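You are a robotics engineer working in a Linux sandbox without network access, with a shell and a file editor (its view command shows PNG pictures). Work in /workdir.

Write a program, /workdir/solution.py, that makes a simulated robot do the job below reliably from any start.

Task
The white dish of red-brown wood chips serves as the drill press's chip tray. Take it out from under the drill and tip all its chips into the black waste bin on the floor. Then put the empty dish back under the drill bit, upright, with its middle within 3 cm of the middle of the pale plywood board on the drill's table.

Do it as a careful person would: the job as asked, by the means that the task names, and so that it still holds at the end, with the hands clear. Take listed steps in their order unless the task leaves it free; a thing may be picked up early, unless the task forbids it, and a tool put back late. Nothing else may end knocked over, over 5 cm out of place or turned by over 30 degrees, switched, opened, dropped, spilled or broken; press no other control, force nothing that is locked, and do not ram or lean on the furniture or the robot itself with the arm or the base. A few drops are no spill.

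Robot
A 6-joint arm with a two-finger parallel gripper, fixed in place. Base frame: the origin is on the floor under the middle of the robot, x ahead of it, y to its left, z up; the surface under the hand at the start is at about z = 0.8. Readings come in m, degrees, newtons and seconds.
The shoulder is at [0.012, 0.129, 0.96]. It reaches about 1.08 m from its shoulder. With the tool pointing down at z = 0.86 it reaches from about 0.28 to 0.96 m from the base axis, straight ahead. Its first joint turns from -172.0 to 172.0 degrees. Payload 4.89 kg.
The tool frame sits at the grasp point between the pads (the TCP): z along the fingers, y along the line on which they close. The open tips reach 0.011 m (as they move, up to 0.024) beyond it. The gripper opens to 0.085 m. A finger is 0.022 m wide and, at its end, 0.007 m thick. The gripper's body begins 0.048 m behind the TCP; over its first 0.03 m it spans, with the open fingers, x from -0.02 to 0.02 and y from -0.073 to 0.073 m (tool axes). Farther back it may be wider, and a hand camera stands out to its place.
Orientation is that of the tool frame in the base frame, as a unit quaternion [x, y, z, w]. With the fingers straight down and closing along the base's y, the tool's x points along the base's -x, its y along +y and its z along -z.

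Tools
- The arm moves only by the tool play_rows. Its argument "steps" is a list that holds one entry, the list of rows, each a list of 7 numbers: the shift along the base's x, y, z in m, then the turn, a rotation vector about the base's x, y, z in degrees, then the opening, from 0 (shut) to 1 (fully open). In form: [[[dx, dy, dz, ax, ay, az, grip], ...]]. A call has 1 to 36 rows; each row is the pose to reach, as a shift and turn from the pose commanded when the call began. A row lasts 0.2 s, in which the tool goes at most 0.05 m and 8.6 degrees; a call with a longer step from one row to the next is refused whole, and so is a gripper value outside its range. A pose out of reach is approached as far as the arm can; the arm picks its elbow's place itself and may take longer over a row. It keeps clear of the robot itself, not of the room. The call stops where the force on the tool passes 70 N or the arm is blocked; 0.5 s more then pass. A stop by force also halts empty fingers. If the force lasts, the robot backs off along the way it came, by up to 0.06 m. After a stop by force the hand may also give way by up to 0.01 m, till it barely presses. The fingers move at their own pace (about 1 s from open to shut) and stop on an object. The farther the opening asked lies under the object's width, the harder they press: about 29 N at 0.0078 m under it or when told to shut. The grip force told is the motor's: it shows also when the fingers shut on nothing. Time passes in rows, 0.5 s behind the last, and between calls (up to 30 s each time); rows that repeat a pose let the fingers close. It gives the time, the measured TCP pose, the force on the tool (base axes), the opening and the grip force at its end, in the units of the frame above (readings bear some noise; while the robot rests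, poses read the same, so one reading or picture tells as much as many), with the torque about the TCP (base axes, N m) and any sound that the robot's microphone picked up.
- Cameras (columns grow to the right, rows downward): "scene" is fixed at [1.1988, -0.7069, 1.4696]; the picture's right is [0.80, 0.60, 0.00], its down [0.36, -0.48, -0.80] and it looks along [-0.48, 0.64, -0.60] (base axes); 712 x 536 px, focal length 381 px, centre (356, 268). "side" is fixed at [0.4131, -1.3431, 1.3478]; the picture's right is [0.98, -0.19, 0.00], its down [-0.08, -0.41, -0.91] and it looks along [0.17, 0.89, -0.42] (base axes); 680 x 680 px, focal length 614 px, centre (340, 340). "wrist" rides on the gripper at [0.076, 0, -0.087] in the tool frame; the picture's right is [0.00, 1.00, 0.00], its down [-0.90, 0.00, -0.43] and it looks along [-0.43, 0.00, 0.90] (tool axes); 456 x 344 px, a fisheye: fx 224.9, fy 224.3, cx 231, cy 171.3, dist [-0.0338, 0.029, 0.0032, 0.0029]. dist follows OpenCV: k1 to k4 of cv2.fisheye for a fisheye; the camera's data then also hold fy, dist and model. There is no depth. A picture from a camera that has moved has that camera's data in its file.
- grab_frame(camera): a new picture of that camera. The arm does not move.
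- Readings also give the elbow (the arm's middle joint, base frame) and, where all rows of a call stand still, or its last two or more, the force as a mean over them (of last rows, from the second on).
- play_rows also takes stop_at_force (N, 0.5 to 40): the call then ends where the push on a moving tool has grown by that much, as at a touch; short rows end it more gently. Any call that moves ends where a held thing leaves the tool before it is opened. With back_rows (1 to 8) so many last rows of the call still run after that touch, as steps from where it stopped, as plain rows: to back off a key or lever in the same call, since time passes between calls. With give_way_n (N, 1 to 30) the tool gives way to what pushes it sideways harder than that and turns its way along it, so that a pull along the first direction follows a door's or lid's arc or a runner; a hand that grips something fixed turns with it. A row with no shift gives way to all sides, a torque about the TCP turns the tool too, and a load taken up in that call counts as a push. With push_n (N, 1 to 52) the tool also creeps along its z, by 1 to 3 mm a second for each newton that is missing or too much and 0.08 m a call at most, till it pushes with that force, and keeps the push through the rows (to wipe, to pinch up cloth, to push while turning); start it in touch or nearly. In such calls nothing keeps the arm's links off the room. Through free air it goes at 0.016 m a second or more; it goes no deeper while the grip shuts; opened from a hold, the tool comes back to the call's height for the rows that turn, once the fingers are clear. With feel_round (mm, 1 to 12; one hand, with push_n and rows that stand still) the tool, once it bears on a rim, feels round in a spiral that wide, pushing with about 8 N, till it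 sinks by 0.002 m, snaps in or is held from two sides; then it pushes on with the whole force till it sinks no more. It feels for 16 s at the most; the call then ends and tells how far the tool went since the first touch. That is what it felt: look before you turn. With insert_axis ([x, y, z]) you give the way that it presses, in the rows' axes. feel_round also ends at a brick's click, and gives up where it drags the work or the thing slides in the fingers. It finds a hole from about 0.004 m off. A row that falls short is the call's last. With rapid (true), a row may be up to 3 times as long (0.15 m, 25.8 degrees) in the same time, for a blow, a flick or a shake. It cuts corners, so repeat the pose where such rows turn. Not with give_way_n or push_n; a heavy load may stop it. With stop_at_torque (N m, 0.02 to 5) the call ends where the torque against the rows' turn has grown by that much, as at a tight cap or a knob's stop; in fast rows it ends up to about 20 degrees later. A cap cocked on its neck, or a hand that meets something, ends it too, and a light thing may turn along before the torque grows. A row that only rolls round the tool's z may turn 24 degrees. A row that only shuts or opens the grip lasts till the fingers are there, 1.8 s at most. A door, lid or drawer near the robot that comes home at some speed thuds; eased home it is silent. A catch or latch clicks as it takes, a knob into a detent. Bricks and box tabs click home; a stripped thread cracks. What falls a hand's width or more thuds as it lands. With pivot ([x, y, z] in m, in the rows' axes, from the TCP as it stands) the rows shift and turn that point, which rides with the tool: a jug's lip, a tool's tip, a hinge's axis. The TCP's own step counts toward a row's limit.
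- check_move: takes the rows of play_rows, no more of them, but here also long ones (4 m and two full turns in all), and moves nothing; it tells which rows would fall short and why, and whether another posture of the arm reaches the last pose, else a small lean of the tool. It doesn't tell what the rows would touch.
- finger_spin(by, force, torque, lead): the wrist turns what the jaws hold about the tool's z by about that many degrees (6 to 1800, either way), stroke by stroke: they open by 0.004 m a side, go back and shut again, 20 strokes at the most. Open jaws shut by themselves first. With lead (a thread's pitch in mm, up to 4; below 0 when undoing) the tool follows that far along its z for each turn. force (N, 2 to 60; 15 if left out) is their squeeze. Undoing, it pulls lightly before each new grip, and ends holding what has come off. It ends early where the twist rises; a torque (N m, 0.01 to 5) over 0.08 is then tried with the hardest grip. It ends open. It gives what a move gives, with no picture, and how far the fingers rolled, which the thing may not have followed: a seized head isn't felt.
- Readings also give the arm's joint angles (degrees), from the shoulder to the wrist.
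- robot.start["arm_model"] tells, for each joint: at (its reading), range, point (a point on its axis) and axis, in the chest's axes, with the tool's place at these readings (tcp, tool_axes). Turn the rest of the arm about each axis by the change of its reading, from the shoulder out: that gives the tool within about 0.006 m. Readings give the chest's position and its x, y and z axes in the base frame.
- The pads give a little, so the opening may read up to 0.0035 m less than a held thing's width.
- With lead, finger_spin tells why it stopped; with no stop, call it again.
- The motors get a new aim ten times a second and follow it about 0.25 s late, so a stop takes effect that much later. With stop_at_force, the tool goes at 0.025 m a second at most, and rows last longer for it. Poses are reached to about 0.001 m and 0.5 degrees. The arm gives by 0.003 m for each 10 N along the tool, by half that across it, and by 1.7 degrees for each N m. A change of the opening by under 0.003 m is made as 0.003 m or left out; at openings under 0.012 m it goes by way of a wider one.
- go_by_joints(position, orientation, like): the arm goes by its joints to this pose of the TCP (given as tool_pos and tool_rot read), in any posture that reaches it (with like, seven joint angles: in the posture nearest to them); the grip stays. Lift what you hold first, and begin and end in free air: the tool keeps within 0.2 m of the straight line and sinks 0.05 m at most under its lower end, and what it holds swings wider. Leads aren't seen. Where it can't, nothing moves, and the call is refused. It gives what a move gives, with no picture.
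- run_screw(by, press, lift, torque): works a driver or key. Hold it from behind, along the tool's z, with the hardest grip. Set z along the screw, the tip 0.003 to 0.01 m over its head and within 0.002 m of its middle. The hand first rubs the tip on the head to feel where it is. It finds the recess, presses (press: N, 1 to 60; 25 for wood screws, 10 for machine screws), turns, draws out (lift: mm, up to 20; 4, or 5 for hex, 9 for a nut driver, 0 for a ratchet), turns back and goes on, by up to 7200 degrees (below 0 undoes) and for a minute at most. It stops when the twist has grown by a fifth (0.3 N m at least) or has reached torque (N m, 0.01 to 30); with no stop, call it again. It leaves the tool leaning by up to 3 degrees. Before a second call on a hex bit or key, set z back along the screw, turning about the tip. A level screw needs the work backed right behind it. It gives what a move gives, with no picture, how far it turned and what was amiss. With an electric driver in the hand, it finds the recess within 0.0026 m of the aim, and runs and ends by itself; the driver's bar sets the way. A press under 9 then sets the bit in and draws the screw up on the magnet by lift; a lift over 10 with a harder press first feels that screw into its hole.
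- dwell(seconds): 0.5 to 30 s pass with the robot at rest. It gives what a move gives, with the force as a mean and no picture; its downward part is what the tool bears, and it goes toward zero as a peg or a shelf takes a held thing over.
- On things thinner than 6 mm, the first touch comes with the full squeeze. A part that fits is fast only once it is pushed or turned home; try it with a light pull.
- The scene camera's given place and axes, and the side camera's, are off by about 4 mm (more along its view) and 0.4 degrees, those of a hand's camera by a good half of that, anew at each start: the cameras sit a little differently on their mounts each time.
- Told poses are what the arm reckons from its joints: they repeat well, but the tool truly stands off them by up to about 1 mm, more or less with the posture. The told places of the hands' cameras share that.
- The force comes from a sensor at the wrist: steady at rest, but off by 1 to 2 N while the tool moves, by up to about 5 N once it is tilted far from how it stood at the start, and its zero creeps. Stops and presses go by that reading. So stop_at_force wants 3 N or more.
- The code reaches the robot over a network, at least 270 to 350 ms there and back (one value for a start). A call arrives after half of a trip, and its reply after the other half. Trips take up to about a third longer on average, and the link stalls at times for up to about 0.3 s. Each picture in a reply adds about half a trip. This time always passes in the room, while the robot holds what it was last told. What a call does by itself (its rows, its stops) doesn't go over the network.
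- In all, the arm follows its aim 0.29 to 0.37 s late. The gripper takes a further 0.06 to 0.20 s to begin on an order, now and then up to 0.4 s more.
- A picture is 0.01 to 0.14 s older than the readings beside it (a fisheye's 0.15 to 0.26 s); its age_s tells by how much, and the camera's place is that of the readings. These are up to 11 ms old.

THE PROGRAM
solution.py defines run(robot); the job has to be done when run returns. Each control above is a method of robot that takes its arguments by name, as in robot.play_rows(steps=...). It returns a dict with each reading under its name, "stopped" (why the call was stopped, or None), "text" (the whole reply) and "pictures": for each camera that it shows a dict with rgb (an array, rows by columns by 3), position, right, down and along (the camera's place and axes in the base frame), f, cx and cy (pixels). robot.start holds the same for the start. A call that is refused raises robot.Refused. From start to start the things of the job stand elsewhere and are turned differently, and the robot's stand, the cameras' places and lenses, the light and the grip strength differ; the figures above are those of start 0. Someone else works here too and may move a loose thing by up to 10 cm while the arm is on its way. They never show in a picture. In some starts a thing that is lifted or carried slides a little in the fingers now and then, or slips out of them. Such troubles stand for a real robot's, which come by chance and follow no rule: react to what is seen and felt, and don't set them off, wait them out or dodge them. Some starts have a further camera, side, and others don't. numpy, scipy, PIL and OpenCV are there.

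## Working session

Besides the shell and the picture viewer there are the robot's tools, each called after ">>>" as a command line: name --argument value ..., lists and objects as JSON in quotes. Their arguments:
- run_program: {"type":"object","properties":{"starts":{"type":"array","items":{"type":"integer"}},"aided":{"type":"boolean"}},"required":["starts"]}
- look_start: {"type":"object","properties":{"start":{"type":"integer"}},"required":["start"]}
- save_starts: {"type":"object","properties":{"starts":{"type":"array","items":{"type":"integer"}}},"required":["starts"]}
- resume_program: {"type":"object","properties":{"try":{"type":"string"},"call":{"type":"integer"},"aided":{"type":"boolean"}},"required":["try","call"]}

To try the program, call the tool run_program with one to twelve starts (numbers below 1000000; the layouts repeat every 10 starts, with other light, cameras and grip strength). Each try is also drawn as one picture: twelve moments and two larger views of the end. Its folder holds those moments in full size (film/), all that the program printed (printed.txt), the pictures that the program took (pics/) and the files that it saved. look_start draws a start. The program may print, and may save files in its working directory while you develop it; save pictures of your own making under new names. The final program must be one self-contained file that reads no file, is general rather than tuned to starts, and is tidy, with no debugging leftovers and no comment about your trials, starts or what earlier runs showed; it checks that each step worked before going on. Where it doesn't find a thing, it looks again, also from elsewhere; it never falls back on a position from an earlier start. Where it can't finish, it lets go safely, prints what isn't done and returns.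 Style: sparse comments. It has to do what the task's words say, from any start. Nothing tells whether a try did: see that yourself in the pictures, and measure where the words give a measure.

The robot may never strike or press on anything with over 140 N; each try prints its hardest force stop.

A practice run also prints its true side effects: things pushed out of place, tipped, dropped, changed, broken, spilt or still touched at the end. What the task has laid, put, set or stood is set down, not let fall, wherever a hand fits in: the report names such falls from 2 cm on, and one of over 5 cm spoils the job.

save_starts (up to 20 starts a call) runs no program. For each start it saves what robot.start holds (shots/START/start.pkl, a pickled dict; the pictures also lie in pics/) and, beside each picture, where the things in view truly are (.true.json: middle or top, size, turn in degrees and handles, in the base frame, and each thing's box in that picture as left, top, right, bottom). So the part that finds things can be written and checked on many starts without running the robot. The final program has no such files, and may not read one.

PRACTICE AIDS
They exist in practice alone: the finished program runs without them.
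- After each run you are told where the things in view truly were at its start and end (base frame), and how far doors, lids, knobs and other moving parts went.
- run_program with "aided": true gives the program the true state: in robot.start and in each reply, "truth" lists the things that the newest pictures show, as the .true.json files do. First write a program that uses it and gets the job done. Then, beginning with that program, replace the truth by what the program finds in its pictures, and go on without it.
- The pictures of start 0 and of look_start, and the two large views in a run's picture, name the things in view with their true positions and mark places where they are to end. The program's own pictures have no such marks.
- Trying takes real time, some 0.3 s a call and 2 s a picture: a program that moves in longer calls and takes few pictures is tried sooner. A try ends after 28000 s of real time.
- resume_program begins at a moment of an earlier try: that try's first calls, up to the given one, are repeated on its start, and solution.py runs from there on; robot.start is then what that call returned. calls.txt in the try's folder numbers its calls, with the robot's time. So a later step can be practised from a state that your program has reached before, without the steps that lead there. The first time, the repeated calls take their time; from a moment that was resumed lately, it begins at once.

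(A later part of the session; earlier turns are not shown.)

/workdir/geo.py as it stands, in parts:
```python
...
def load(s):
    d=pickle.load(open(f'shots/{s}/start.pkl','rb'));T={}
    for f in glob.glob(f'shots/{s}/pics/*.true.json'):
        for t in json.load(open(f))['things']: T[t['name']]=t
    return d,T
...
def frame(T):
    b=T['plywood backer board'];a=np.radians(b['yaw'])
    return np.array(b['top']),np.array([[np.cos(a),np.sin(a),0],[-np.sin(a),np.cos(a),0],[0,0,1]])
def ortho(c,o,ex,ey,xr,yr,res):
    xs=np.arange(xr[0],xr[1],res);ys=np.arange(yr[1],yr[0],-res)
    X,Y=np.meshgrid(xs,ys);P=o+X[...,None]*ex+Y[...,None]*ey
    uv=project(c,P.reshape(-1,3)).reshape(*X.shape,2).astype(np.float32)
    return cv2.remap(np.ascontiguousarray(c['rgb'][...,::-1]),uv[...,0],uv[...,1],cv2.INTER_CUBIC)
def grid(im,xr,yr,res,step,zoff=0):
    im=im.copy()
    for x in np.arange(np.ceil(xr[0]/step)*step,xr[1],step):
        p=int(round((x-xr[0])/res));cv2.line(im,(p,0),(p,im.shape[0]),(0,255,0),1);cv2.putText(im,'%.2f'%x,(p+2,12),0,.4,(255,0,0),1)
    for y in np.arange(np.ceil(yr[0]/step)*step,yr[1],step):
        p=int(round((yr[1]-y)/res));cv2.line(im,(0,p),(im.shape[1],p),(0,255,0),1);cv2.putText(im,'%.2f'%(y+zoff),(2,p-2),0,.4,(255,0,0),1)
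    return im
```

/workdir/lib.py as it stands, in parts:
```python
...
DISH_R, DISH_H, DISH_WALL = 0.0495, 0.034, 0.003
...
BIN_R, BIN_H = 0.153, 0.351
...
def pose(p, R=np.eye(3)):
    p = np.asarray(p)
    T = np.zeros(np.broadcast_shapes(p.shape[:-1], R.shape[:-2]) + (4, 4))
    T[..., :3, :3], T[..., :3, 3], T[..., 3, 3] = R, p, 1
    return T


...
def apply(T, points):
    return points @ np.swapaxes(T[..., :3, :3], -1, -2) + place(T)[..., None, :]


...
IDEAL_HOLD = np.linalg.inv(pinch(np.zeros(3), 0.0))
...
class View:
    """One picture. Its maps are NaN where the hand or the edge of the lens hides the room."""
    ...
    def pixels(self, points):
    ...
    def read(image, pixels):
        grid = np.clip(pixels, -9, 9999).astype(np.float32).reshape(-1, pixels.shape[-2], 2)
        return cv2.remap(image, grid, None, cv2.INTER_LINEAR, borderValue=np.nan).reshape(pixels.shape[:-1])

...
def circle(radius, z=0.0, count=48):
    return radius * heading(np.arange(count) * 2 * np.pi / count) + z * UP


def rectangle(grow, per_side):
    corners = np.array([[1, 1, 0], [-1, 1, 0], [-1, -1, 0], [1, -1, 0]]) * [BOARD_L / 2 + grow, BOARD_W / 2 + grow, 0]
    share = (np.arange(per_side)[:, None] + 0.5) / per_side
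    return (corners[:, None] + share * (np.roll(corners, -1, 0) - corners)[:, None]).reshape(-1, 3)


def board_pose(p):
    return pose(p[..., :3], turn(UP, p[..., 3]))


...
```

```bash
cd /workdir && cat dev/motion.py dev/explore3.py; cat geo.py sheet.py
```

```text
import numpy as np
import cv2
from scipy.optimize import least_squares
from scipy.spatial.transform import Rotation as Rot

UP = np.array([0.0, 0.0, 1.0])
DISH_R, DISH_H = 0.05, 0.034
BOARD = np.array([0.30, 0.16])
BIN_R, BIN_FOOT_R, BIN_H = 0.153, 0.12, 0.351
JAW = 0.085
LEAN = np.radians(25)
BITE = 0.017
TIP = 0.024


def unit(v):
    return v / np.linalg.norm(v, axis=-1, keepdims=True)


def heading(a):
    return np.array([np.cos(a), np.sin(a), 0.0])


def azimuth(v):
    return np.arctan2(v[1], v[0])


def wrap(a):
    return (a + np.pi) % (2 * np.pi) - np.pi


def turn(axis, angle):
    return Rot.from_rotvec(np.asarray(axis) * angle).as_matrix()


def pose(p, R=np.eye(3)):
    T = np.eye(4)
    T[:3, :3], T[:3, 3] = R, p
    return T


def shifted(T, d):
    return pose(T[:3, 3] + d, T[:3, :3])


def angle_between(A, B):
    return Rot.from_matrix(B[:3, :3] @ A[:3, :3].T).magnitude()


def blend(A, B, s):
    w = Rot.from_matrix(B[:3, :3] @ A[:3, :3].T).as_rotvec()
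    return pose(A[:3, 3] + s * (B[:3, 3] - A[:3, 3]), turn(w, s) @ A[:3, :3])


class Kinematics:
    """Closed-form joints and link places, with the lengths taken from the robot's own model."""

    def __init__(self, start):
        m = start["arm_model"]
        pts = np.array(m["point"]) + start["chest position"]
        tcp = np.array(m["tcp"]) + start["chest position"]
        left = heading(np.radians(m["at"][0] + 90))
        self.origin = pts[0]
        self.side = (pts - pts[0]) @ left
        flat = pts - np.outer(self.side, left)
        self.upper = np.linalg.norm(flat[3] - flat[1])
        self.fore = np.linalg.norm(flat[4] - flat[3])
        link = -np.array(m["axis"][5])
        self.neck = (tcp - pts[5]) @ link
        self.hand = np.linalg.norm(tcp - pts[5] - self.neck * link)
        self.limits = np.radians(np.delete(m["range"], 2, axis=0))

    def solve(self, Ts):
        Ts = np.asarray(Ts).reshape(-1, 4, 4)
        x, z, p = Ts[:, :3, 0], Ts[:, :3, 2], Ts[:, :3, 3]
        wrist = p - self.hand * z
        w = wrist - self.origin
        q1 = np.arctan2(w[:, 1], w[:, 0]) - np.arcsin(np.clip(self.side[5] / np.hypot(w[:, 0], w[:, 1]), -1, 1))
        out = np.c_[np.cos(q1), np.sin(q1), 0 * q1]
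        left = np.cross(UP, out)
        q5 = np.arccos(np.clip((z * left).sum(1), -1, 1))
        neck = np.unwrap(np.arctan2(z[:, 2], (z * out).sum(1))) * -1
        link = np.sin(neck)[:, None] * out + np.cos(neck)[:, None] * UP
        knuckle = wrist - self.neck * link
        r, h = ((knuckle - self.origin) * out).sum(1), knuckle[:, 2] - self.origin[2]
        span = np.hypot(r, h)
        q3 = np.arccos(np.clip((span**2 - self.upper**2 - self.fore**2) / (2 * self.upper * self.fore), -1, 1))
        q2 = np.arctan2(r, h) - np.arctan2(self.fore * np.sin(q3), self.upper + self.fore * np.cos(q3))
        q4 = q2 + q3 - neck + np.pi / 2
        q6 = np.unwrap(np.arctan2(-(x * np.cross(z, link)).sum(1), -(x * link).sum(1)))
        elbow = self.origin + self.upper * (np.sin(q2)[:, None] * out + np.cos(q2)[:, None] * UP) + self.side[3] * left
        chain = np.stack([elbow, knuckle + (self.side[4] - self.side[5]) * left, knuckle, wrist], 1)
        return np.c_[q1, q2, q3, q4, q5, q6], chain, self.upper + self.fore - span


class Arm:
    def __init__(self, robot):
        self.robot = robot
        self.last = robot.start
        self.grip = float(np.clip(round(self.last["width"] / JAW, 2), 0, 1))

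    @property
    def pose(self):
        return pose(self.last["tool_pos"], Rot.from_quat(self.last["tool_rot"]).as_matrix())

    def play(self, poses, **options):
        here = self.pose
        rows = [[*(T[:3, 3] - here[:3, 3]), *Rot.from_matrix(T[:3, :3] @ here[:3, :3].T).as_rotvec(degrees=True),
                 self.grip] for T in poses]
        self.last = self.robot.play_rows(steps=[np.round(rows, 5).tolist()], **options)
        return self.last["stopped"]

    def follow(self, path, speed=0.15, spin=30.0, **options):
        """Runs along the poses with eased starts and ends; gives the reason if it was stopped."""
        path = [self.pose] + list(path)
        cost = [max(np.linalg.norm(B[:3, 3] - A[:3, 3]) / speed, np.degrees(angle_between(A, B)) / spin) + 1e-6
                for A, B in zip(path, path[1:])]
        clock = np.r_[0, np.cumsum(cost)] / 0.2
        calls = int(np.ceil(max(clock[-1] / 30, clock[-1] * 0.2 * spin / 175 if sum(
            angle_between(A, B) for A, B in zip(path, path[1:])) > 3 else 0)))
        for k in range(calls):
            length = clock[-1] / calls
            ramp = int(min(4, np.ceil(length / 2)))
            n = int(np.ceil(length)) + ramp
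            pace = np.minimum(np.minimum(np.arange(1, n + 1), np.arange(n, 0, -1)), ramp + 1)
            ticks = length * (k + np.cumsum(pace) / pace.sum())
            at = np.interp(ticks, clock, np.arange(len(path)))
            index = np.minimum(at.astype(int), len(path) - 2)
            stopped = self.play([blend(path[i], path[i + 1], s - i) for i, s in zip(index, at)], **options)
            if stopped:
                return stopped
        return None

    def set_opening(self, width):
        self.grip = float(np.clip(width / JAW, 0, 1))
        self.play([self.pose])
        return self.last["width"]

    def picture(self, camera="wrist"):
        return self.robot.grab_frame(camera=camera)["pictures"][camera]


def grip_on_dish(hand_side):
    """The tool in the dish's frame (origin under its middle), pinching the wall on the dish's -x side."""
    z = np.array([np.sin(LEAN), 0, -np.cos(LEAN)])
    x = np.array([0.0, hand_side, 0.0])
    rim = np.array([-(DISH_R - 0.002), 0, DISH_H])
    return pose(rim + (BITE - TIP) * z, np.c_[x, np.cross(z, x), z])


def aimed(p, target, x_hint):
    z = unit(np.asarray(target) - p)
    x = unit(x_hint - z * (x_hint @ z))
    return pose(p, np.c_[x, np.cross(z, x), z])

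def truth(reply, name):
    for t in reply.get("truth", []):
        if t["name"] == name:
            return t

def show(tag, arm):
    r = arm.last
    d = truth(r, "oil dish")
    T = arm.pose
    rel = None if d is None else ((np.array(d["centre"]) - T[:3, 3]) @ T[:3, :3] * 1000).round(1).tolist()
    print(tag, r["time_s"], r["tool_pos"], r["contact_force"], "w", r["width"], r["grasp_force"], "rel", rel, d and (d["tilt"], d["yaw"], d["foot_top_z"]), r["stopped"], [l for l in r["text"].split("\n") if ("reach" in l or "sound" in l or "hear" in l)])

BITE = 0.023
TIP_ANGLE = np.radians(130)
def run(robot):
    arm = Arm(robot)
    kin = Kinematics(robot.start)
    b = truth(robot.start, "plywood backer board")
    o = np.array(b["top"]); yaw = np.radians(b["yaw"])
    B = pose(o, turn(UP, yaw))
    u, v = heading(yaw), heading(yaw + np.pi / 2)
    binp = np.array(truth(robot.start, "waste bin")["centre"])
    G = grip_on_dish(-1)
    T = aimed(o - 0.2 * v + 0.16 * UP, o - 0.03 * v, u)
    arm.follow([shifted(T, -0.05 * v + 0.03 * UP), T]); show("look", arm)
    r = robot.grab_frame(camera="wrist")
    dish = np.array(truth(r, "oil dish")["centre"]); dish[2] = o[2]
    D = pose(dish, turn(UP, azimuth(v)))
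    Tg = D @ G
    arm.grip = 0.024 / JAW
    arm.follow([shifted(Tg, -0.04 * Tg[:3, 2] + 0.03 * UP - 0.05 * v)]); show("look2", arm)
    r = robot.grab_frame(camera="wrist")
    dish = np.array(truth(r, "oil dish")["centre"]); dish[2] = o[2]
    D = pose(dish, turn(UP, azimuth(v)))
    Tg = D @ G
    arm.follow([shifted(Tg, -0.04 * Tg[:3, 2])], 0.08); show("pre", arm)
    arm.follow([Tg], 0.04, stop_at_force=6); show("in", arm)
    arm.set_opening(0); show("shut", arm); arm.picture()
    arm.follow([shifted(Tg, 0.009 * UP)], 0.03); show("lift", arm); arm.picture()
    out = shifted(Tg, 0.009 * UP + (-0.13 - (dish - o) @ v) * v)
    front = shifted(out, 0.06 * UP - 0.03 * v)
    for P in line(arm.pose, out, 3) + line(out, front, 2):
        arm.follow([P], 0.08); show("out", arm)
    arm.picture()
    way, down, tip, info = plan_pour(kin, front, G, B, binp)
    print(info)
    def chunks(tag, path, n, speed):
        for k in range(0, len(path), n):
            if arm.follow(path[k:k + n], speed):
                show(tag, arm); return True
            show(tag, arm)
        arm.picture()
    if chunks("way", way, 4, 0.15) or chunks("down", down, 2, 0.15) or chunks("tip", tip, 5, 0.15): return
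    if chunks("level", tip[::-1], 5, 0.15) or chunks("up", down[::-1] + way[-1:], 2, 0.15) or chunks("back", way[::-1] + [front], 3, 0.15): return
    Tp = pose(o, turn(UP, azimuth(v))) @ G
    arm.follow([shifted(Tp, 0.012 * UP - 0.13 * v), shifted(Tp, 0.012 * UP)], 0.08); show("over", arm); arm.picture()
    arm.follow([shifted(Tp, -0.005 * UP)], 0.01, stop_at_force=4); show("set", arm); print(arm.last["text"])
    arm.set_opening(0.024); show("open", arm); arm.picture()
    arm.follow([shifted(Tp, -0.04 * Tp[:3, 2]), shifted(Tp, -0.04 * Tp[:3, 2] + 0.03 * UP - 0.05 * v)], 0.06); show("off", arm); arm.picture()
    arm.follow([T]); arm.picture()
import numpy as np,cv2,pickle,json,glob
def project(c,P):
    P=np.atleast_2d(P)-np.array(c['position'])
    x=P@np.array(c['right']);y=P@np.array(c['down']);z=P@np.array(c['along'])
    if c.get('model')=='fisheye':
        r=np.hypot(x,y)+1e-12;t=np.arctan2(r,z);k=c['dist']
        td=t*(1+k[0]*t**2+k[1]*t**4+k[2]*t**6+k[3]*t**8)
        return np.c_[c['cx']+c['f']*td*x/r,c['cy']+c['fy']*td*y/r]
    return np.c_[c['cx']+c['f']*x/z,c['cy']+c['f']*y/z]
def load(s):
    d=pickle.load(open(f'shots/{s}/start.pkl','rb'));T={}
    for f in glob.glob(f'shots/{s}/pics/*.true.json'):
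        for t in json.load(open(f))['things']: T[t['name']]=t
    return d,T
def rays(c,uv):
    uv=np.atleast_2d(uv).astype(float)
    x=(uv[:,0]-c['cx'])/c['f'];y=(uv[:,1]-c['cy'])/c.get('fy',c['f'])
    if c.get('model')=='fisheye':
        td=np.hypot(x,y)+1e-12;t=td.copy();k=c['dist']
        for _ in range(10): t=td/(1+k[0]*t**2+k[1]*t**4+k[2]*t**6+k[3]*t**8)
        d=np.c_[np.sin(t)*x/td,np.sin(t)*y/td,np.cos(t)]
    else:
        d=np.c_[x,y,np.ones_like(x)];d/=np.linalg.norm(d,axis=1)[:,None]
    return d@np.array([c['right'],c['down'],c['along']])
def frame(T):
    b=T['plywood backer board'];a=np.radians(b['yaw'])
    return np.array(b['top']),np.array([[np.cos(a),np.sin(a),0],[-np.sin(a),np.cos(a),0],[0,0,1]])
def ortho(c,o,ex,ey,xr,yr,res):
    xs=np.arange(xr[0],xr[1],res);ys=np.arange(yr[1],yr[0],-res)
    X,Y=np.meshgrid(xs,ys);P=o+X[...,None]*ex+Y[...,None]*ey
    uv=project(c,P.reshape(-1,3)).reshape(*X.shape,2).astype(np.float32)
    return cv2.remap(np.ascontiguousarray(c['rgb'][...,::-1]),uv[...,0],uv[...,1],cv2.INTER_CUBIC)
def grid(im,xr,yr,res,step,zoff=0):
    im=im.copy()
    for x in np.arange(np.ceil(xr[0]/step)*step,xr[1],step):
        p=int(round((x-xr[0])/res));cv2.line(im,(p,0),(p,im.shape[0]),(0,255,0),1);cv2.putText(im,'%.2f'%x,(p+2,12),0,.4,(255,0,0),1)
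    for y in np.arange(np.ceil(yr[0]/step)*step,yr[1],step):
        p=int(round((yr[1]-y)/res));cv2.line(im,(0,p),(im.shape[1],p),(0,255,0),1);cv2.putText(im,'%.2f'%(y+zoff),(2,p-2),0,.4,(255,0,0),1)
    return im
import cv2,sys,glob,numpy as np
def sheet(files,out='pics/z.png',cols=3,w=660,h=498):
    ims=[]
    for f in files:
        im=cv2.resize(cv2.imread(f),(w,h),interpolation=cv2.INTER_CUBIC);cv2.putText(im,f.split('/')[-1][:-4],(5,20),0,.6,(0,0,255),2);ims.append(im)
    while len(ims)%cols: ims.append(ims[0]*0)
    cv2.imwrite(out,np.vstack([np.hstack(ims[i:i+cols]) for i in range(0,len(ims),cols)]))
if __name__=='__main__':
    cols=int(sys.argv[1]);w=min(660,1900//cols);sheet(sys.argv[2:],cols=cols,w=w,h=w*344//456)
```

View /workdir/start0/pics/000_scene.png

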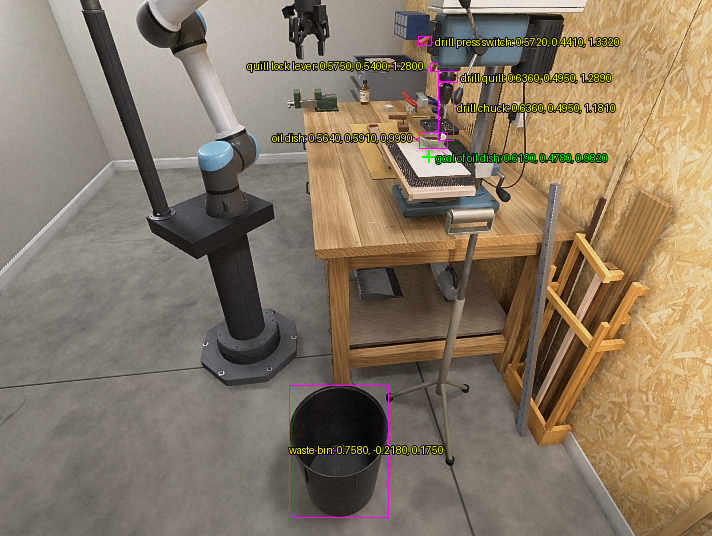

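```bash
cd /workdir && for r in runs/*; do echo $r; ls $r/pics | tr '\n' ' '; echo; done; cat runs/005_start4/printed.txt | cut -c1-220 | head -60; cat t_board.py t_plan.py; python3 -c "
import json,glob
print(open(sorted(glob.glob('runs/005_start4/pics/*.json'))[3]).read()[:1500])"; python3 sheet.py 4 $(for i in 0 1 2 3 4 5 6 7 8 9 10 11; do ls shots/$i/pics/*wrist.png; done)
```

```text
runs/002_start8
000_scene.json 000_scene.png 000_side.json 000_side.png 000_wrist.json 000_wrist.png 002_wrist.json 002_wrist.png 005_wrist.json 005_wrist.png 007_wrist.json 007_wrist.png 010_wrist.json 010_wrist.png 012_wrist.json 012_wrist.png 015_wrist.json 015_wrist.png 017_wrist.json 017_wrist.png 018_side.json 018_side.png 021_wrist.json 021_wrist.png 022_side.json 022_side.png 023_scene.json 023_scene.png 
runs/003_start5
000_scene.json 000_scene.png 000_side.json 000_side.png 000_wrist.json 000_wrist.png 003_wrist.json 003_wrist.png 005_wrist.json 005_wrist.png 008_wrist.json 008_wrist.png 013_wrist.json 013_wrist.png 016_wrist.json 016_wrist.png 019_wrist.json 019_wrist.png 020_scene.json 020_scene.png 023_wrist.json 023_wrist.png 031_wrist.json 031_wrist.png 035_wrist.json 035_wrist.png 039_wrist.json 039_wrist.png 040_scene.json 040_scene.png 043_wrist.json 043_wrist.png 047_wrist.json 047_wrist.png 048_scene.json 048_scene.png 051_wrist.json 051_wrist.png 055_wrist.json 055_wrist.png 059_wrist.json 059_wrist.png 062_wrist.json 062_wrist.png 066_wrist.json 066_wrist.png 070_wrist.json 070_wrist.png 071_scene.json 071_scene.png 074_wrist.json 074_wrist.png 078_wrist.json 078_wrist.png 081_wrist.json 081_wrist.png 084_wrist.json 084_wrist.png 087_wrist.json 087_wrist.png 089_wrist.json 089_wrist.png 
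runs/004_start4
000_scene.json 000_scene.png 000_side.json 000_side.png 000_wrist.json 000_wrist.png 003_wrist.json 003_wrist.png 005_wrist.json 005_wrist.png 010_wrist.json 010_wrist.png 013_wrist.json 013_wrist.png 020_wrist.json 020_wrist.png 027_wrist.json 027_wrist.png 033_wrist.json 033_wrist.png 038_wrist.json 038_wrist.png 044_wrist.json 044_wrist.png 050_wrist.json 050_wrist.png 060_wrist.json 060_wrist.png 063_wrist.json 063_wrist.png 066_wrist.json 066_wrist.png 069_wrist.json 069_wrist.png 071_wrist.json 071_wrist.png 
runs/004_start5
000_scene.json 000_scene.png 000_side.json 000_side.png 000_wrist.json 000_wrist.png 003_wrist.json 003_wrist.png 005_wrist.json 005_wrist.png 010_wrist.json 010_wrist.png 013_wrist.json 013_wrist.png 021_wrist.json 021_wrist.png 028_wrist.json 028_wrist.png 034_wrist.json 034_wrist.png 039_wrist.json 039_wrist.png 045_wrist.json 045_wrist.png 051_wrist.json 051_wrist.png 
runs/005_start4
000_scene.json 000_scene.png 000_side.json 000_side.png 000_wrist.json 000_wrist.png 003_wrist.json 003_wrist.png 
25 0.026 [0.5807 0.4087 1.0142]
  in [0.5814, 0.4092, 1.0139] [-0.6, 1.3, -0.6] w 0.0204 0.1 rel [-0.3, -35.7, 33.0] (0, [0.982, 1.016]) False
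  shut [0.5813, 0.4091, 1.0141] [-0.4, 1.0, -1.0] w 0.0056 21.6 rel [0.4, -36.4, 33.5] (0, [0.982, 1.016]) False
  lift [0.5812, 0.4092, 1.0229] [0.0, 0.7, -2.4] w 0.0056 21.9 rel [-0.2, -35.9, 33.0] (0, [0.991, 1.025]) False
25 0.029 [0.5826 0.4096 1.0115]
  in [0.5828, 0.41, 1.0104] [-0.4, 1.1, -0.4] w 0.02 0.0 rel [0.5, -36.2, 29.7] (0, [0.982, 1.016]) False
  shut [0.5829, 0.4101, 1.0103] [-0.4, 1.1, -0.8] w 0.006 21.9 rel [0.5, -36.2, 29.4] (0, [0.982, 1.016]) False
  lift [0.5829, 0.41, 1.0196] [-0.5, 0.8, -2.4] w 0.006 21.8 rel [0.4, -36.1, 29.7] (0, [0.991, 1.025]) False
30 0.026 [0.5818 0.4088 1.0143]
  in [0.5817, 0.4094, 1.0138] [-0.8, 1.5, -0.6] w 0.02 0.0 rel [0.8, -32.9, 36.2] (0, [0.982, 1.016]) False
  shut [0.5817, 0.4095, 1.0133] [-1.1, 1.1, -1.1] w 0.0052 22.0 rel [-0.5, -35.8, 33.8] (4, [0.981, 1.022]) False
  lift [0.5819, 0.4098, 1.0226] [-0.9, 1.0, -2.7] w 0.0052 21.4 rel [0.3, -36.0, 34.3] (4, [0.991, 1.032]) False
30 0.029 [0.5828 0.4108 1.0117]
  in [0.5832, 0.4105, 1.0112] [-1.1, 1.2, -0.8] w 0.02 0.1 rel [-0.6, -33.3, 33.3] (0, [0.982, 1.016]) False
  shut [0.5832, 0.4105, 1.011] [-1.3, 1.2, -0.9] w 0.0052 21.4 rel [-0.7, -35.6, 32.1] (4, [0.981, 1.021]) False
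  lift [0.5832, 0.4105, 1.0208] [-0.7, 1.3, -2.5] w 0.0052 21.2 rel [-0.6, -35.8, 31.9] (4, [0.991, 1.031]) False
30 0.032 [0.5859 0.4119 1.0091]
  in [0.5845, 0.4112, 1.0108] [-1.4, 0.5, 2.1] w 0.0196 0.1 rel [-0.4, -36.5, 34.8] (0, [0.982, 1.017]) True
  shut [0.5846, 0.4113, 1.0099] [-1.3, 0.9, -0.1] w 0.006 22.1 rel [0.4, -36.0, 31.1] (4, [0.981, 1.021]) False
  lift [0.5845, 0.4116, 1.0181] [-0.4, 1.3, -2.4] w 0.006 21.4 rel [-0.0, -35.2, 30.8] (4, [0.989, 1.03]) False
35 0.029 [0.5861 0.4131 1.0119]
  in [0.586, 0.4129, 1.0122] [-0.7, 1.4, -1.2] w 0.02 0.1 rel [0.2, -29.3, 37.0] (0, [0.982, 1.016]) False
  shut [0.5859, 0.4131, 1.0119] [-0.5, 1.2, -1.3] w 0.0052 21.2 rel [0.4, -35.2, 33.5] (9, [0.981, 1.029]) False
  lift [0.5862, 0.4131, 1.0208] [-1.2, 1.4, -2.8] w 0.0052 21.4 rel [-0.5, -35.7, 33.7] (9, [0.99, 1.038]) False
35 0.032 [0.5903 0.4173 1.0094]
  in [0.5908, 0.4171, 1.0099] [-1.1, 1.6, -1.2] w 0.02 0.1 rel [-0.6, -29.2, 33.7] (0, [0.982, 1.016]) False
  shut [0.5906, 0.4173, 1.0095] [-0.9, 1.3, -1.5] w 0.006 21.7 rel [0.4, -35.8, 30.4] (9, [0.981, 1.029]) False
  lift [0.5908, 0.4174, 1.0188] [-1.3, 1.2, -3.3] w 0.006 21.6 rel [0.4, -36.0, 29.7] (8, [0.991, 1.039]) False
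20 0.026 [0.5915 0.4175 1.0141]
  in [0.5912, 0.417, 1.014] [-0.2, 0.9, -0.6] w 0.02 0.1 rel [-0.2, -39.8, 30.6] (0, [0.982, 1.016]) False
  shut [0.5922, 0.4176, 1.0164] [0.1, 0.9, 3.0] w 0.0056 21.4 rel [-0.6, -36.5, 31.5] (2, [0.981, 1.019]) False
  lift [0.5907, 0.4169, 1.0225] [-0.6, 1.2, -2.2] w 0.0052 21.0 rel [0.1, -36.4, 33.0] (5, [0.983, 1.025]) False
25 0.04 [0.5948 0.4198 1.0015]
  in [0.5922, 0.4182, 1.0109] [-1.1, 1.0, 2.1] w 0.0196 0.1 rel [-0.0, -37.0, 30.4] (0, [0.982, 1.017]) True
  shut [0.5923, 0.4181, 1.0092] [-0.9, 1.1, 0.1] w 0.006 22.4 rel [0.5, -35.8, 28.0] (0, [0.982, 1.016]) False
  lift [0.5929, 0.4172, 1.0186] [-0.5, 1.2, -2.0] w 0.006 21.7 rel [0.3, -36.3, 28.9] (0, [0.991, 1.025]) False
from lib import *
from geo import load,frame
import time,sys
np.set_printoptions(linewidth=200,suppress=True,precision=3)
for s in range(20):
    d,T=load(s);k=Planner(d)
    b=T['plywood backer board'];tb=np.r_[b['top'],np.radians(b['yaw'])];tn=np.array(T['waste bin']['centre'])*[1,1,0]
    for cam in ['scene','side']:
        v=View(d['pictures'][cam]);t=time.time()
        sc,p=spot_board(v,k.origin);t1=time.time()-t
        sb,pb=spot_bin(v,k.origin)
        print(s,cam,'board %.2f'%sc,None if p is None else p-tb,'%.1fs'%t1,'  bin %.2f'%sb,(pb-tn)[:2])
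from lib import *
from geo import load
import time
for s in range(10):
    d,T=load(s);k=Planner(d)
    b=T['plywood backer board'];B=pose(b['top'],turn(UP,np.radians(b['yaw'])))
    k.board=B;k.bin=np.array(T['waste bin']['centre'])*[1,1,0]
    f=azimuth(B[:3,1])
    A=pinch(apply(B,np.array([[0,-0.15,0.05]]))[0],f)
    t=time.time();r=next(k.pours(A,IDEAL_HOLD),None)
    if r is None: print(s,None,k.room(A[None],IDEAL_HOLD),np.degrees(k.posture(A[None])[0]));continue
    o=k.option
    print(s,np.round(o[:2],3),np.degrees(o[2:]).round(),'len',step_lengths(r[0]).sum().round(2),step_lengths(r[1]).sum().round(2),round(time.time()-t,1),np.degrees(k.posture(np.r_[r[0],r[1]])[0][[0,25,-1]]).round().astype(int).tolist(), k.room(pinch(place(B),f)[None]).round(3),k.room(r[0],IDEAL_HOLD).min().round(3))
{"position": [0.4869, 0.2388, 1.2024], "right": [-0.482, -0.4852, -0.7296], "down": [-0.8613, 0.4148, 0.2933], "along": [0.1603, 0.7698, -0.6178], "f": 224.9, "cx": 231.0, "cy": 171.3, "fy": 224.3, "dist": [-0.0338, 0.029, 0.0032, 0.0029], "model": "fisheye", "age_s": 0.209}
```

View /workdir/pics/z.png

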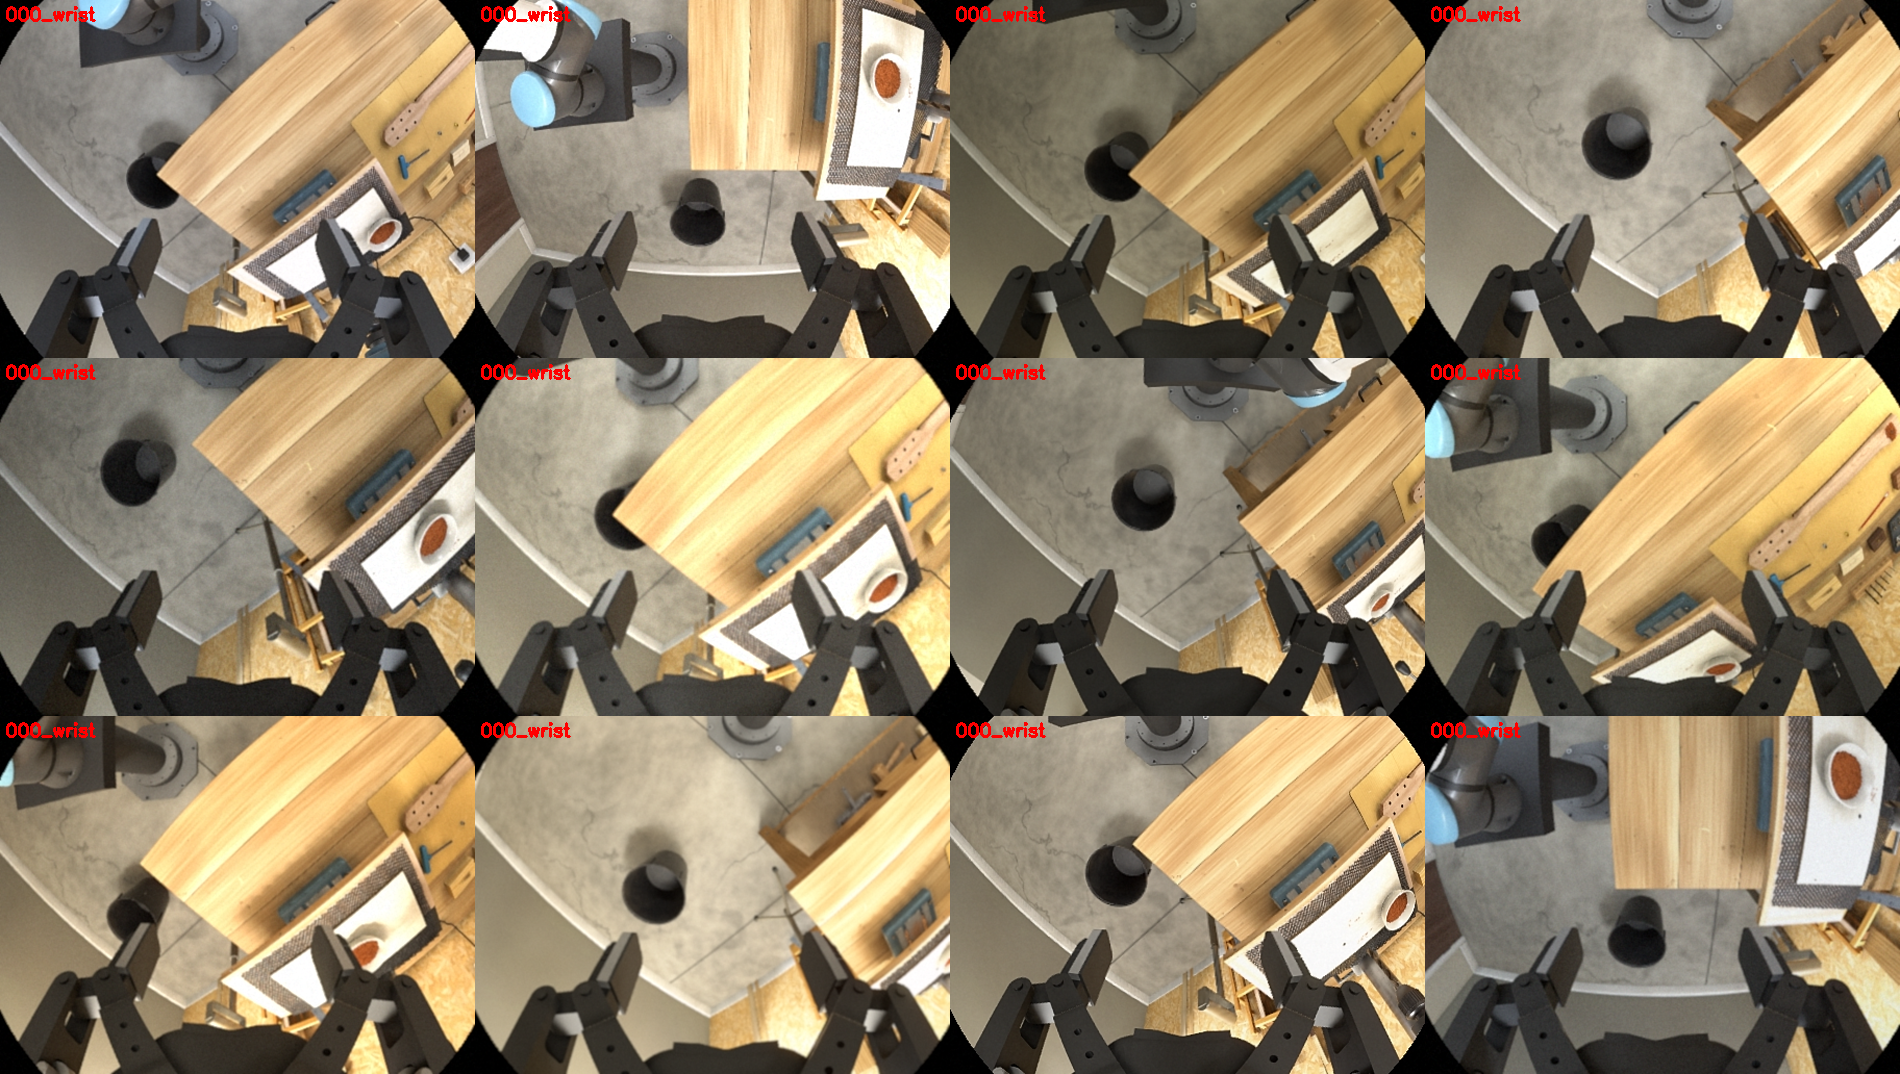

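```bash
cd /workdir && sed -i '/self.option = option/d' src/c_plan.py && cat src/*.py > lib.py && cat > tv.py <<'EOF'
from lib import *
import json,glob,pickle,re
from geo import load
np.set_printoptions(linewidth=200,suppress=True,precision=4)
def cam(f):
    c=json.load(open(f[:-4]+'.json'));c['rgb']=cv2.imread(f)[...,::-1].copy();return c
def campose(c): 
    U,_,V=np.linalg.svd(np.array([c['right'],c['down'],c['along']]).T)
    return pose(c['position'],U@V)
def mount(s):
    d,T=load(s)
    return np.linalg.inv(campose(d['pictures']['wrist']))@pose(d['tool_pos'],Rotation.from_quat(d['tool_rot']).as_matrix())
def wview(f,M):
    c=cam(f);return View(c,campose(c)@M)
def draw(v,outlines,z=2,mask=True):
    im=np.ascontiguousarray(v.camera['rgb'][...,::-1]).copy()
    if mask: im[np.isnan(v.pale)]=im[np.isnan(v.pale)]//2+np.array([60,0,60],np.uint8)
    im=cv2.resize(im,None,fx=z,fy=z,interpolation=cv2.INTER_CUBIC)
    for o,col in outlines:
        for p in v.pixels(o): cv2.circle(im,tuple(int(x) for x in np.clip((p+.5)*z-.5,-999,9999).round()),1,col,-1)
    return im
def tile(ims,cols,out='pics/z.png',W=1900):
    while len(ims)%cols: ims.append(ims[0]*0)
    im=np.vstack([np.hstack(ims[i:i+cols]) for i in range(0,len(ims),cols)])
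    if im.shape[1]>W: im=cv2.resize(im,None,fx=W/im.shape[1],fy=W/im.shape[1],interpolation=cv2.INTER_AREA)
    cv2.imwrite(out,im)
def truth(s):
    d,T=load(s%10);b=T['plywood backer board']
    return np.r_[b['top'],np.radians(b['yaw'])],np.array(T['waste bin']['centre'])*[1,1,0],np.r_[T['oil dish']['centre'][:2],b['top'][2]]
EOF
cat > t1.py <<'EOF'
from tv import *
import time
s=4;M=mount(s);tb,tn,td=truth(s)
fs=sorted(glob.glob('runs/004_start4/pics/*wrist.png'))[1:]
ims=[]
for f in fs:
    v=wview(f,M)
    ims.append(draw(v,[(apply(board_pose(tb),rectangle(0,20)),(0,255,0)),(tn+circle(BIN_R,BIN_H),(0,255,255)),(apply(v.tool@IDEAL_HOLD,circle(DISH_R,DISH_H)),(255,0,0))]))
tile(ims,4)
EOF
python3 t1.py
```

```text
(no output)
```

View /workdir/pics/z.png

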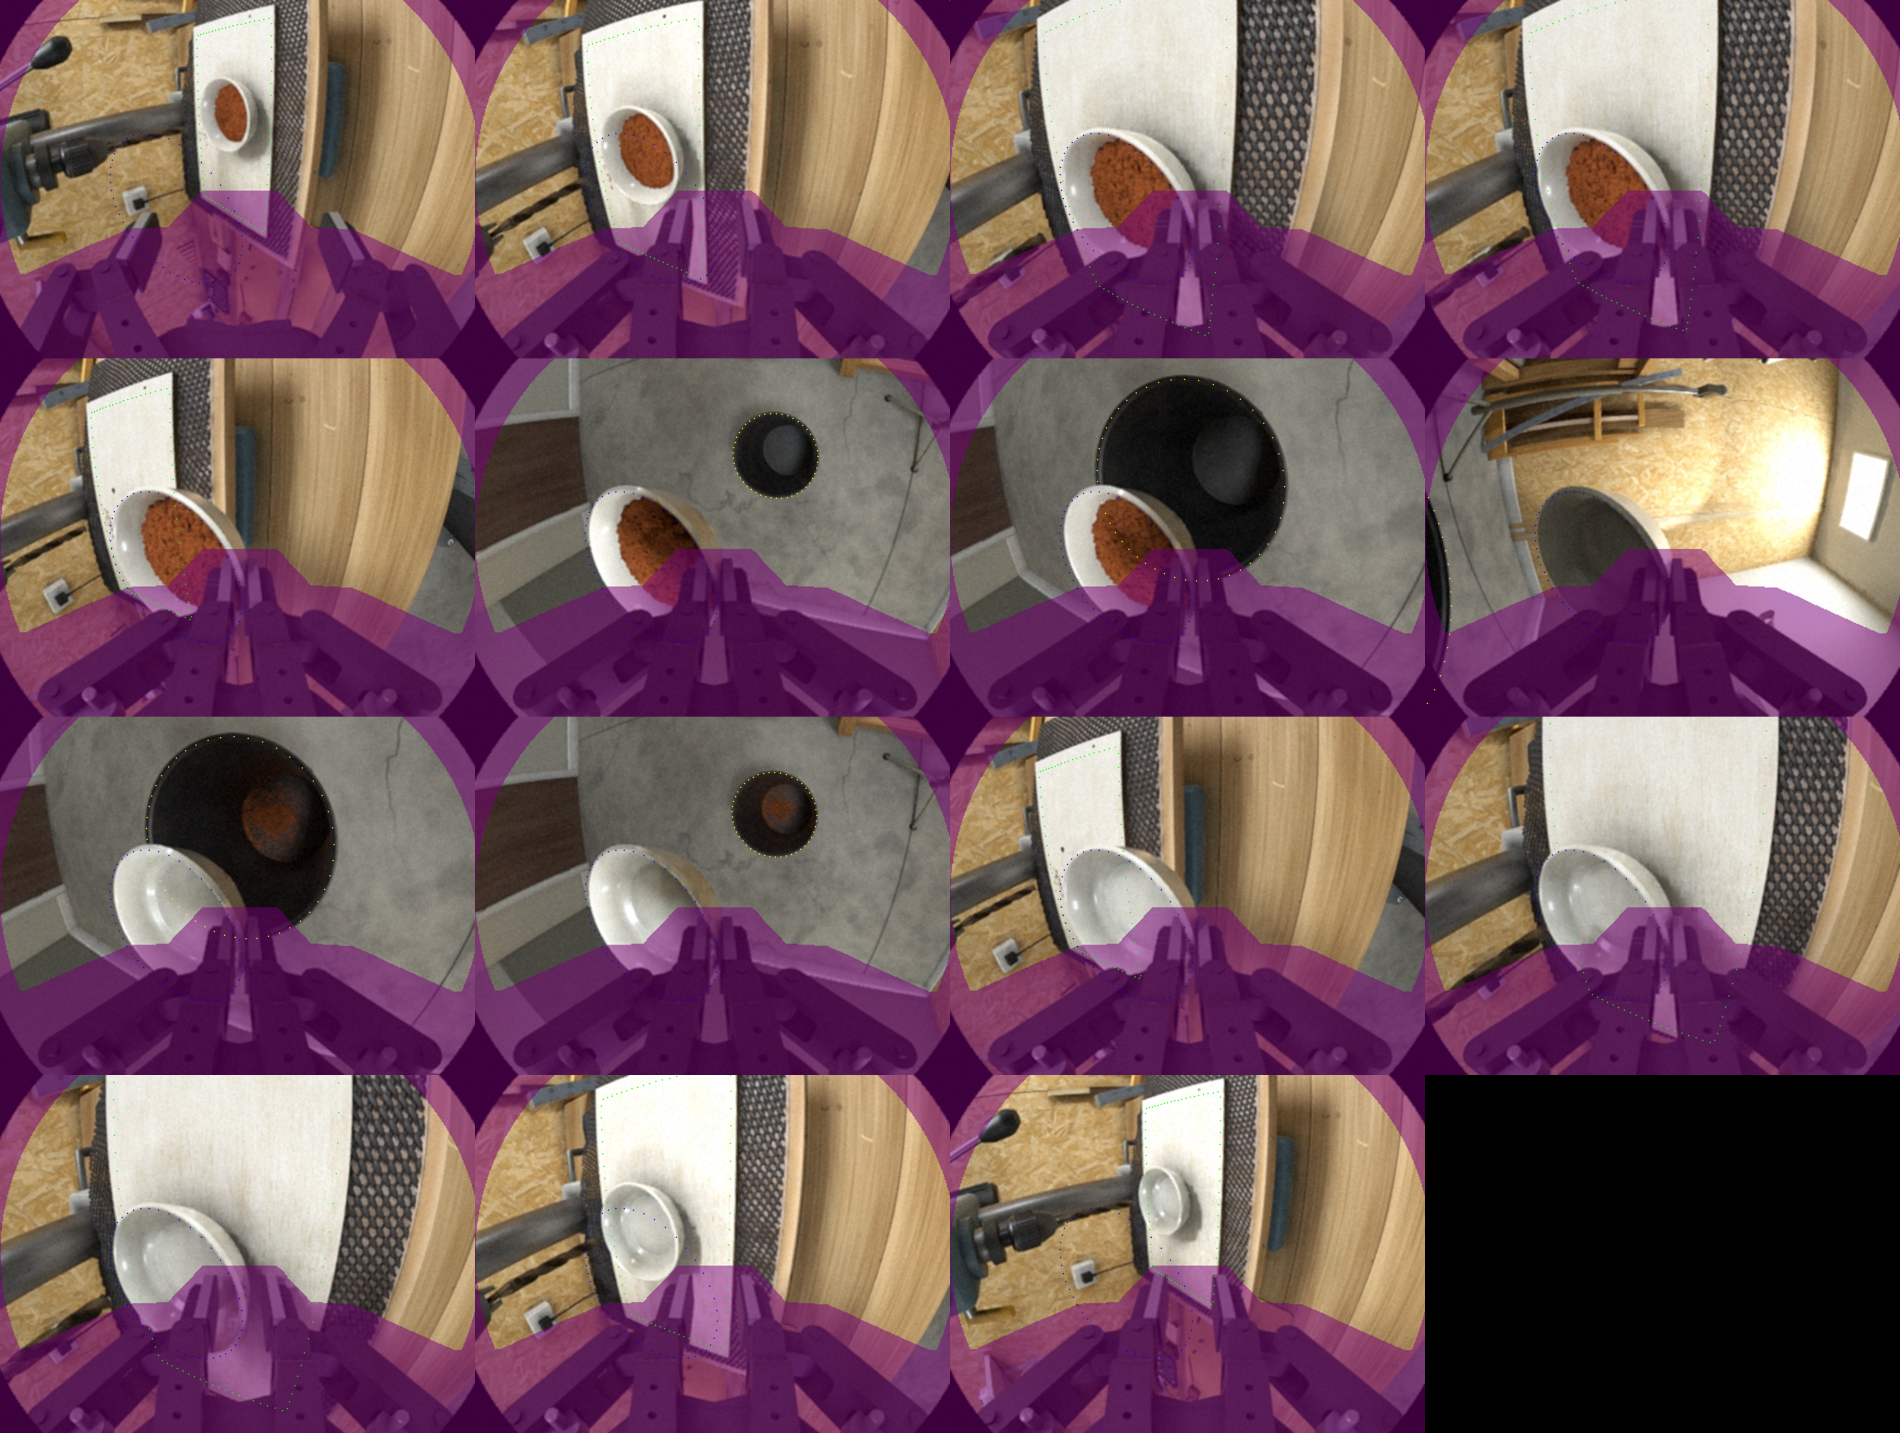

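```bash
cd /workdir && cat > t2.py <<'EOF'
from tv import *
from geo import ortho,grid,frame
ims=[]
for s,f in [(4,'runs/004_start4/pics/003_wrist.png'),(4,'runs/004_start4/pics/071_wrist.png'),(5,'runs/004_start5/pics/003_wrist.png'),(8,'runs/002_start8/pics/002_wrist.png'),(8,'runs/002_start8/pics/005_wrist.png'),(1,'shots/1/pics/000_wrist.png'),(0,'shots/0/pics/000_wrist.png'),(2,'shots/2/pics/000_wrist.png')]:
    d,T=load(s);o,R=frame(T);print(s,T['plywood backer board'])
    xr,yr=(-.25,.25),(-.15,.15)
    im=ortho(cam(f),o,R[0],R[1],xr,yr,0.00055)
    ims.append(grid(im,xr,yr,0.00055,0.05))
tile(ims,2)
EOF
python3 t2.py
```

```text
4 {'name': 'plywood backer board', 'top': [0.619, 0.478, 0.982], 'size': [0.3, 0.16], 'yaw': -45.0}
4 {'name': 'plywood backer board', 'top': [0.619, 0.478, 0.982], 'size': [0.3, 0.16], 'yaw': -45.0}
5 {'name': 'plywood backer board', 'top': [0.69, 0.549, 0.982], 'size': [0.3, 0.16], 'yaw': -45.0}
8 {'name': 'plywood backer board', 'top': [0.478, 0.69, 0.982], 'size': [0.3, 0.16], 'yaw': -45.0}
8 {'name': 'plywood backer board', 'top': [0.478, 0.69, 0.982], 'size': [0.3, 0.16], 'yaw': -45.0}
1 {'name': 'plywood backer board', 'top': [0.05, 0.726, 0.982], 'size': [0.3, 0.16], 'yaw': 0.0}
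0 {'name': 'plywood backer board', 'top': [0.619, 0.478, 0.982], 'size': [0.3, 0.16], 'yaw': -45.0}
2 {'name': 'plywood backer board', 'top': [0.726, 0.513, 0.982], 'size': [0.3, 0.16], 'yaw': -45.0}
```

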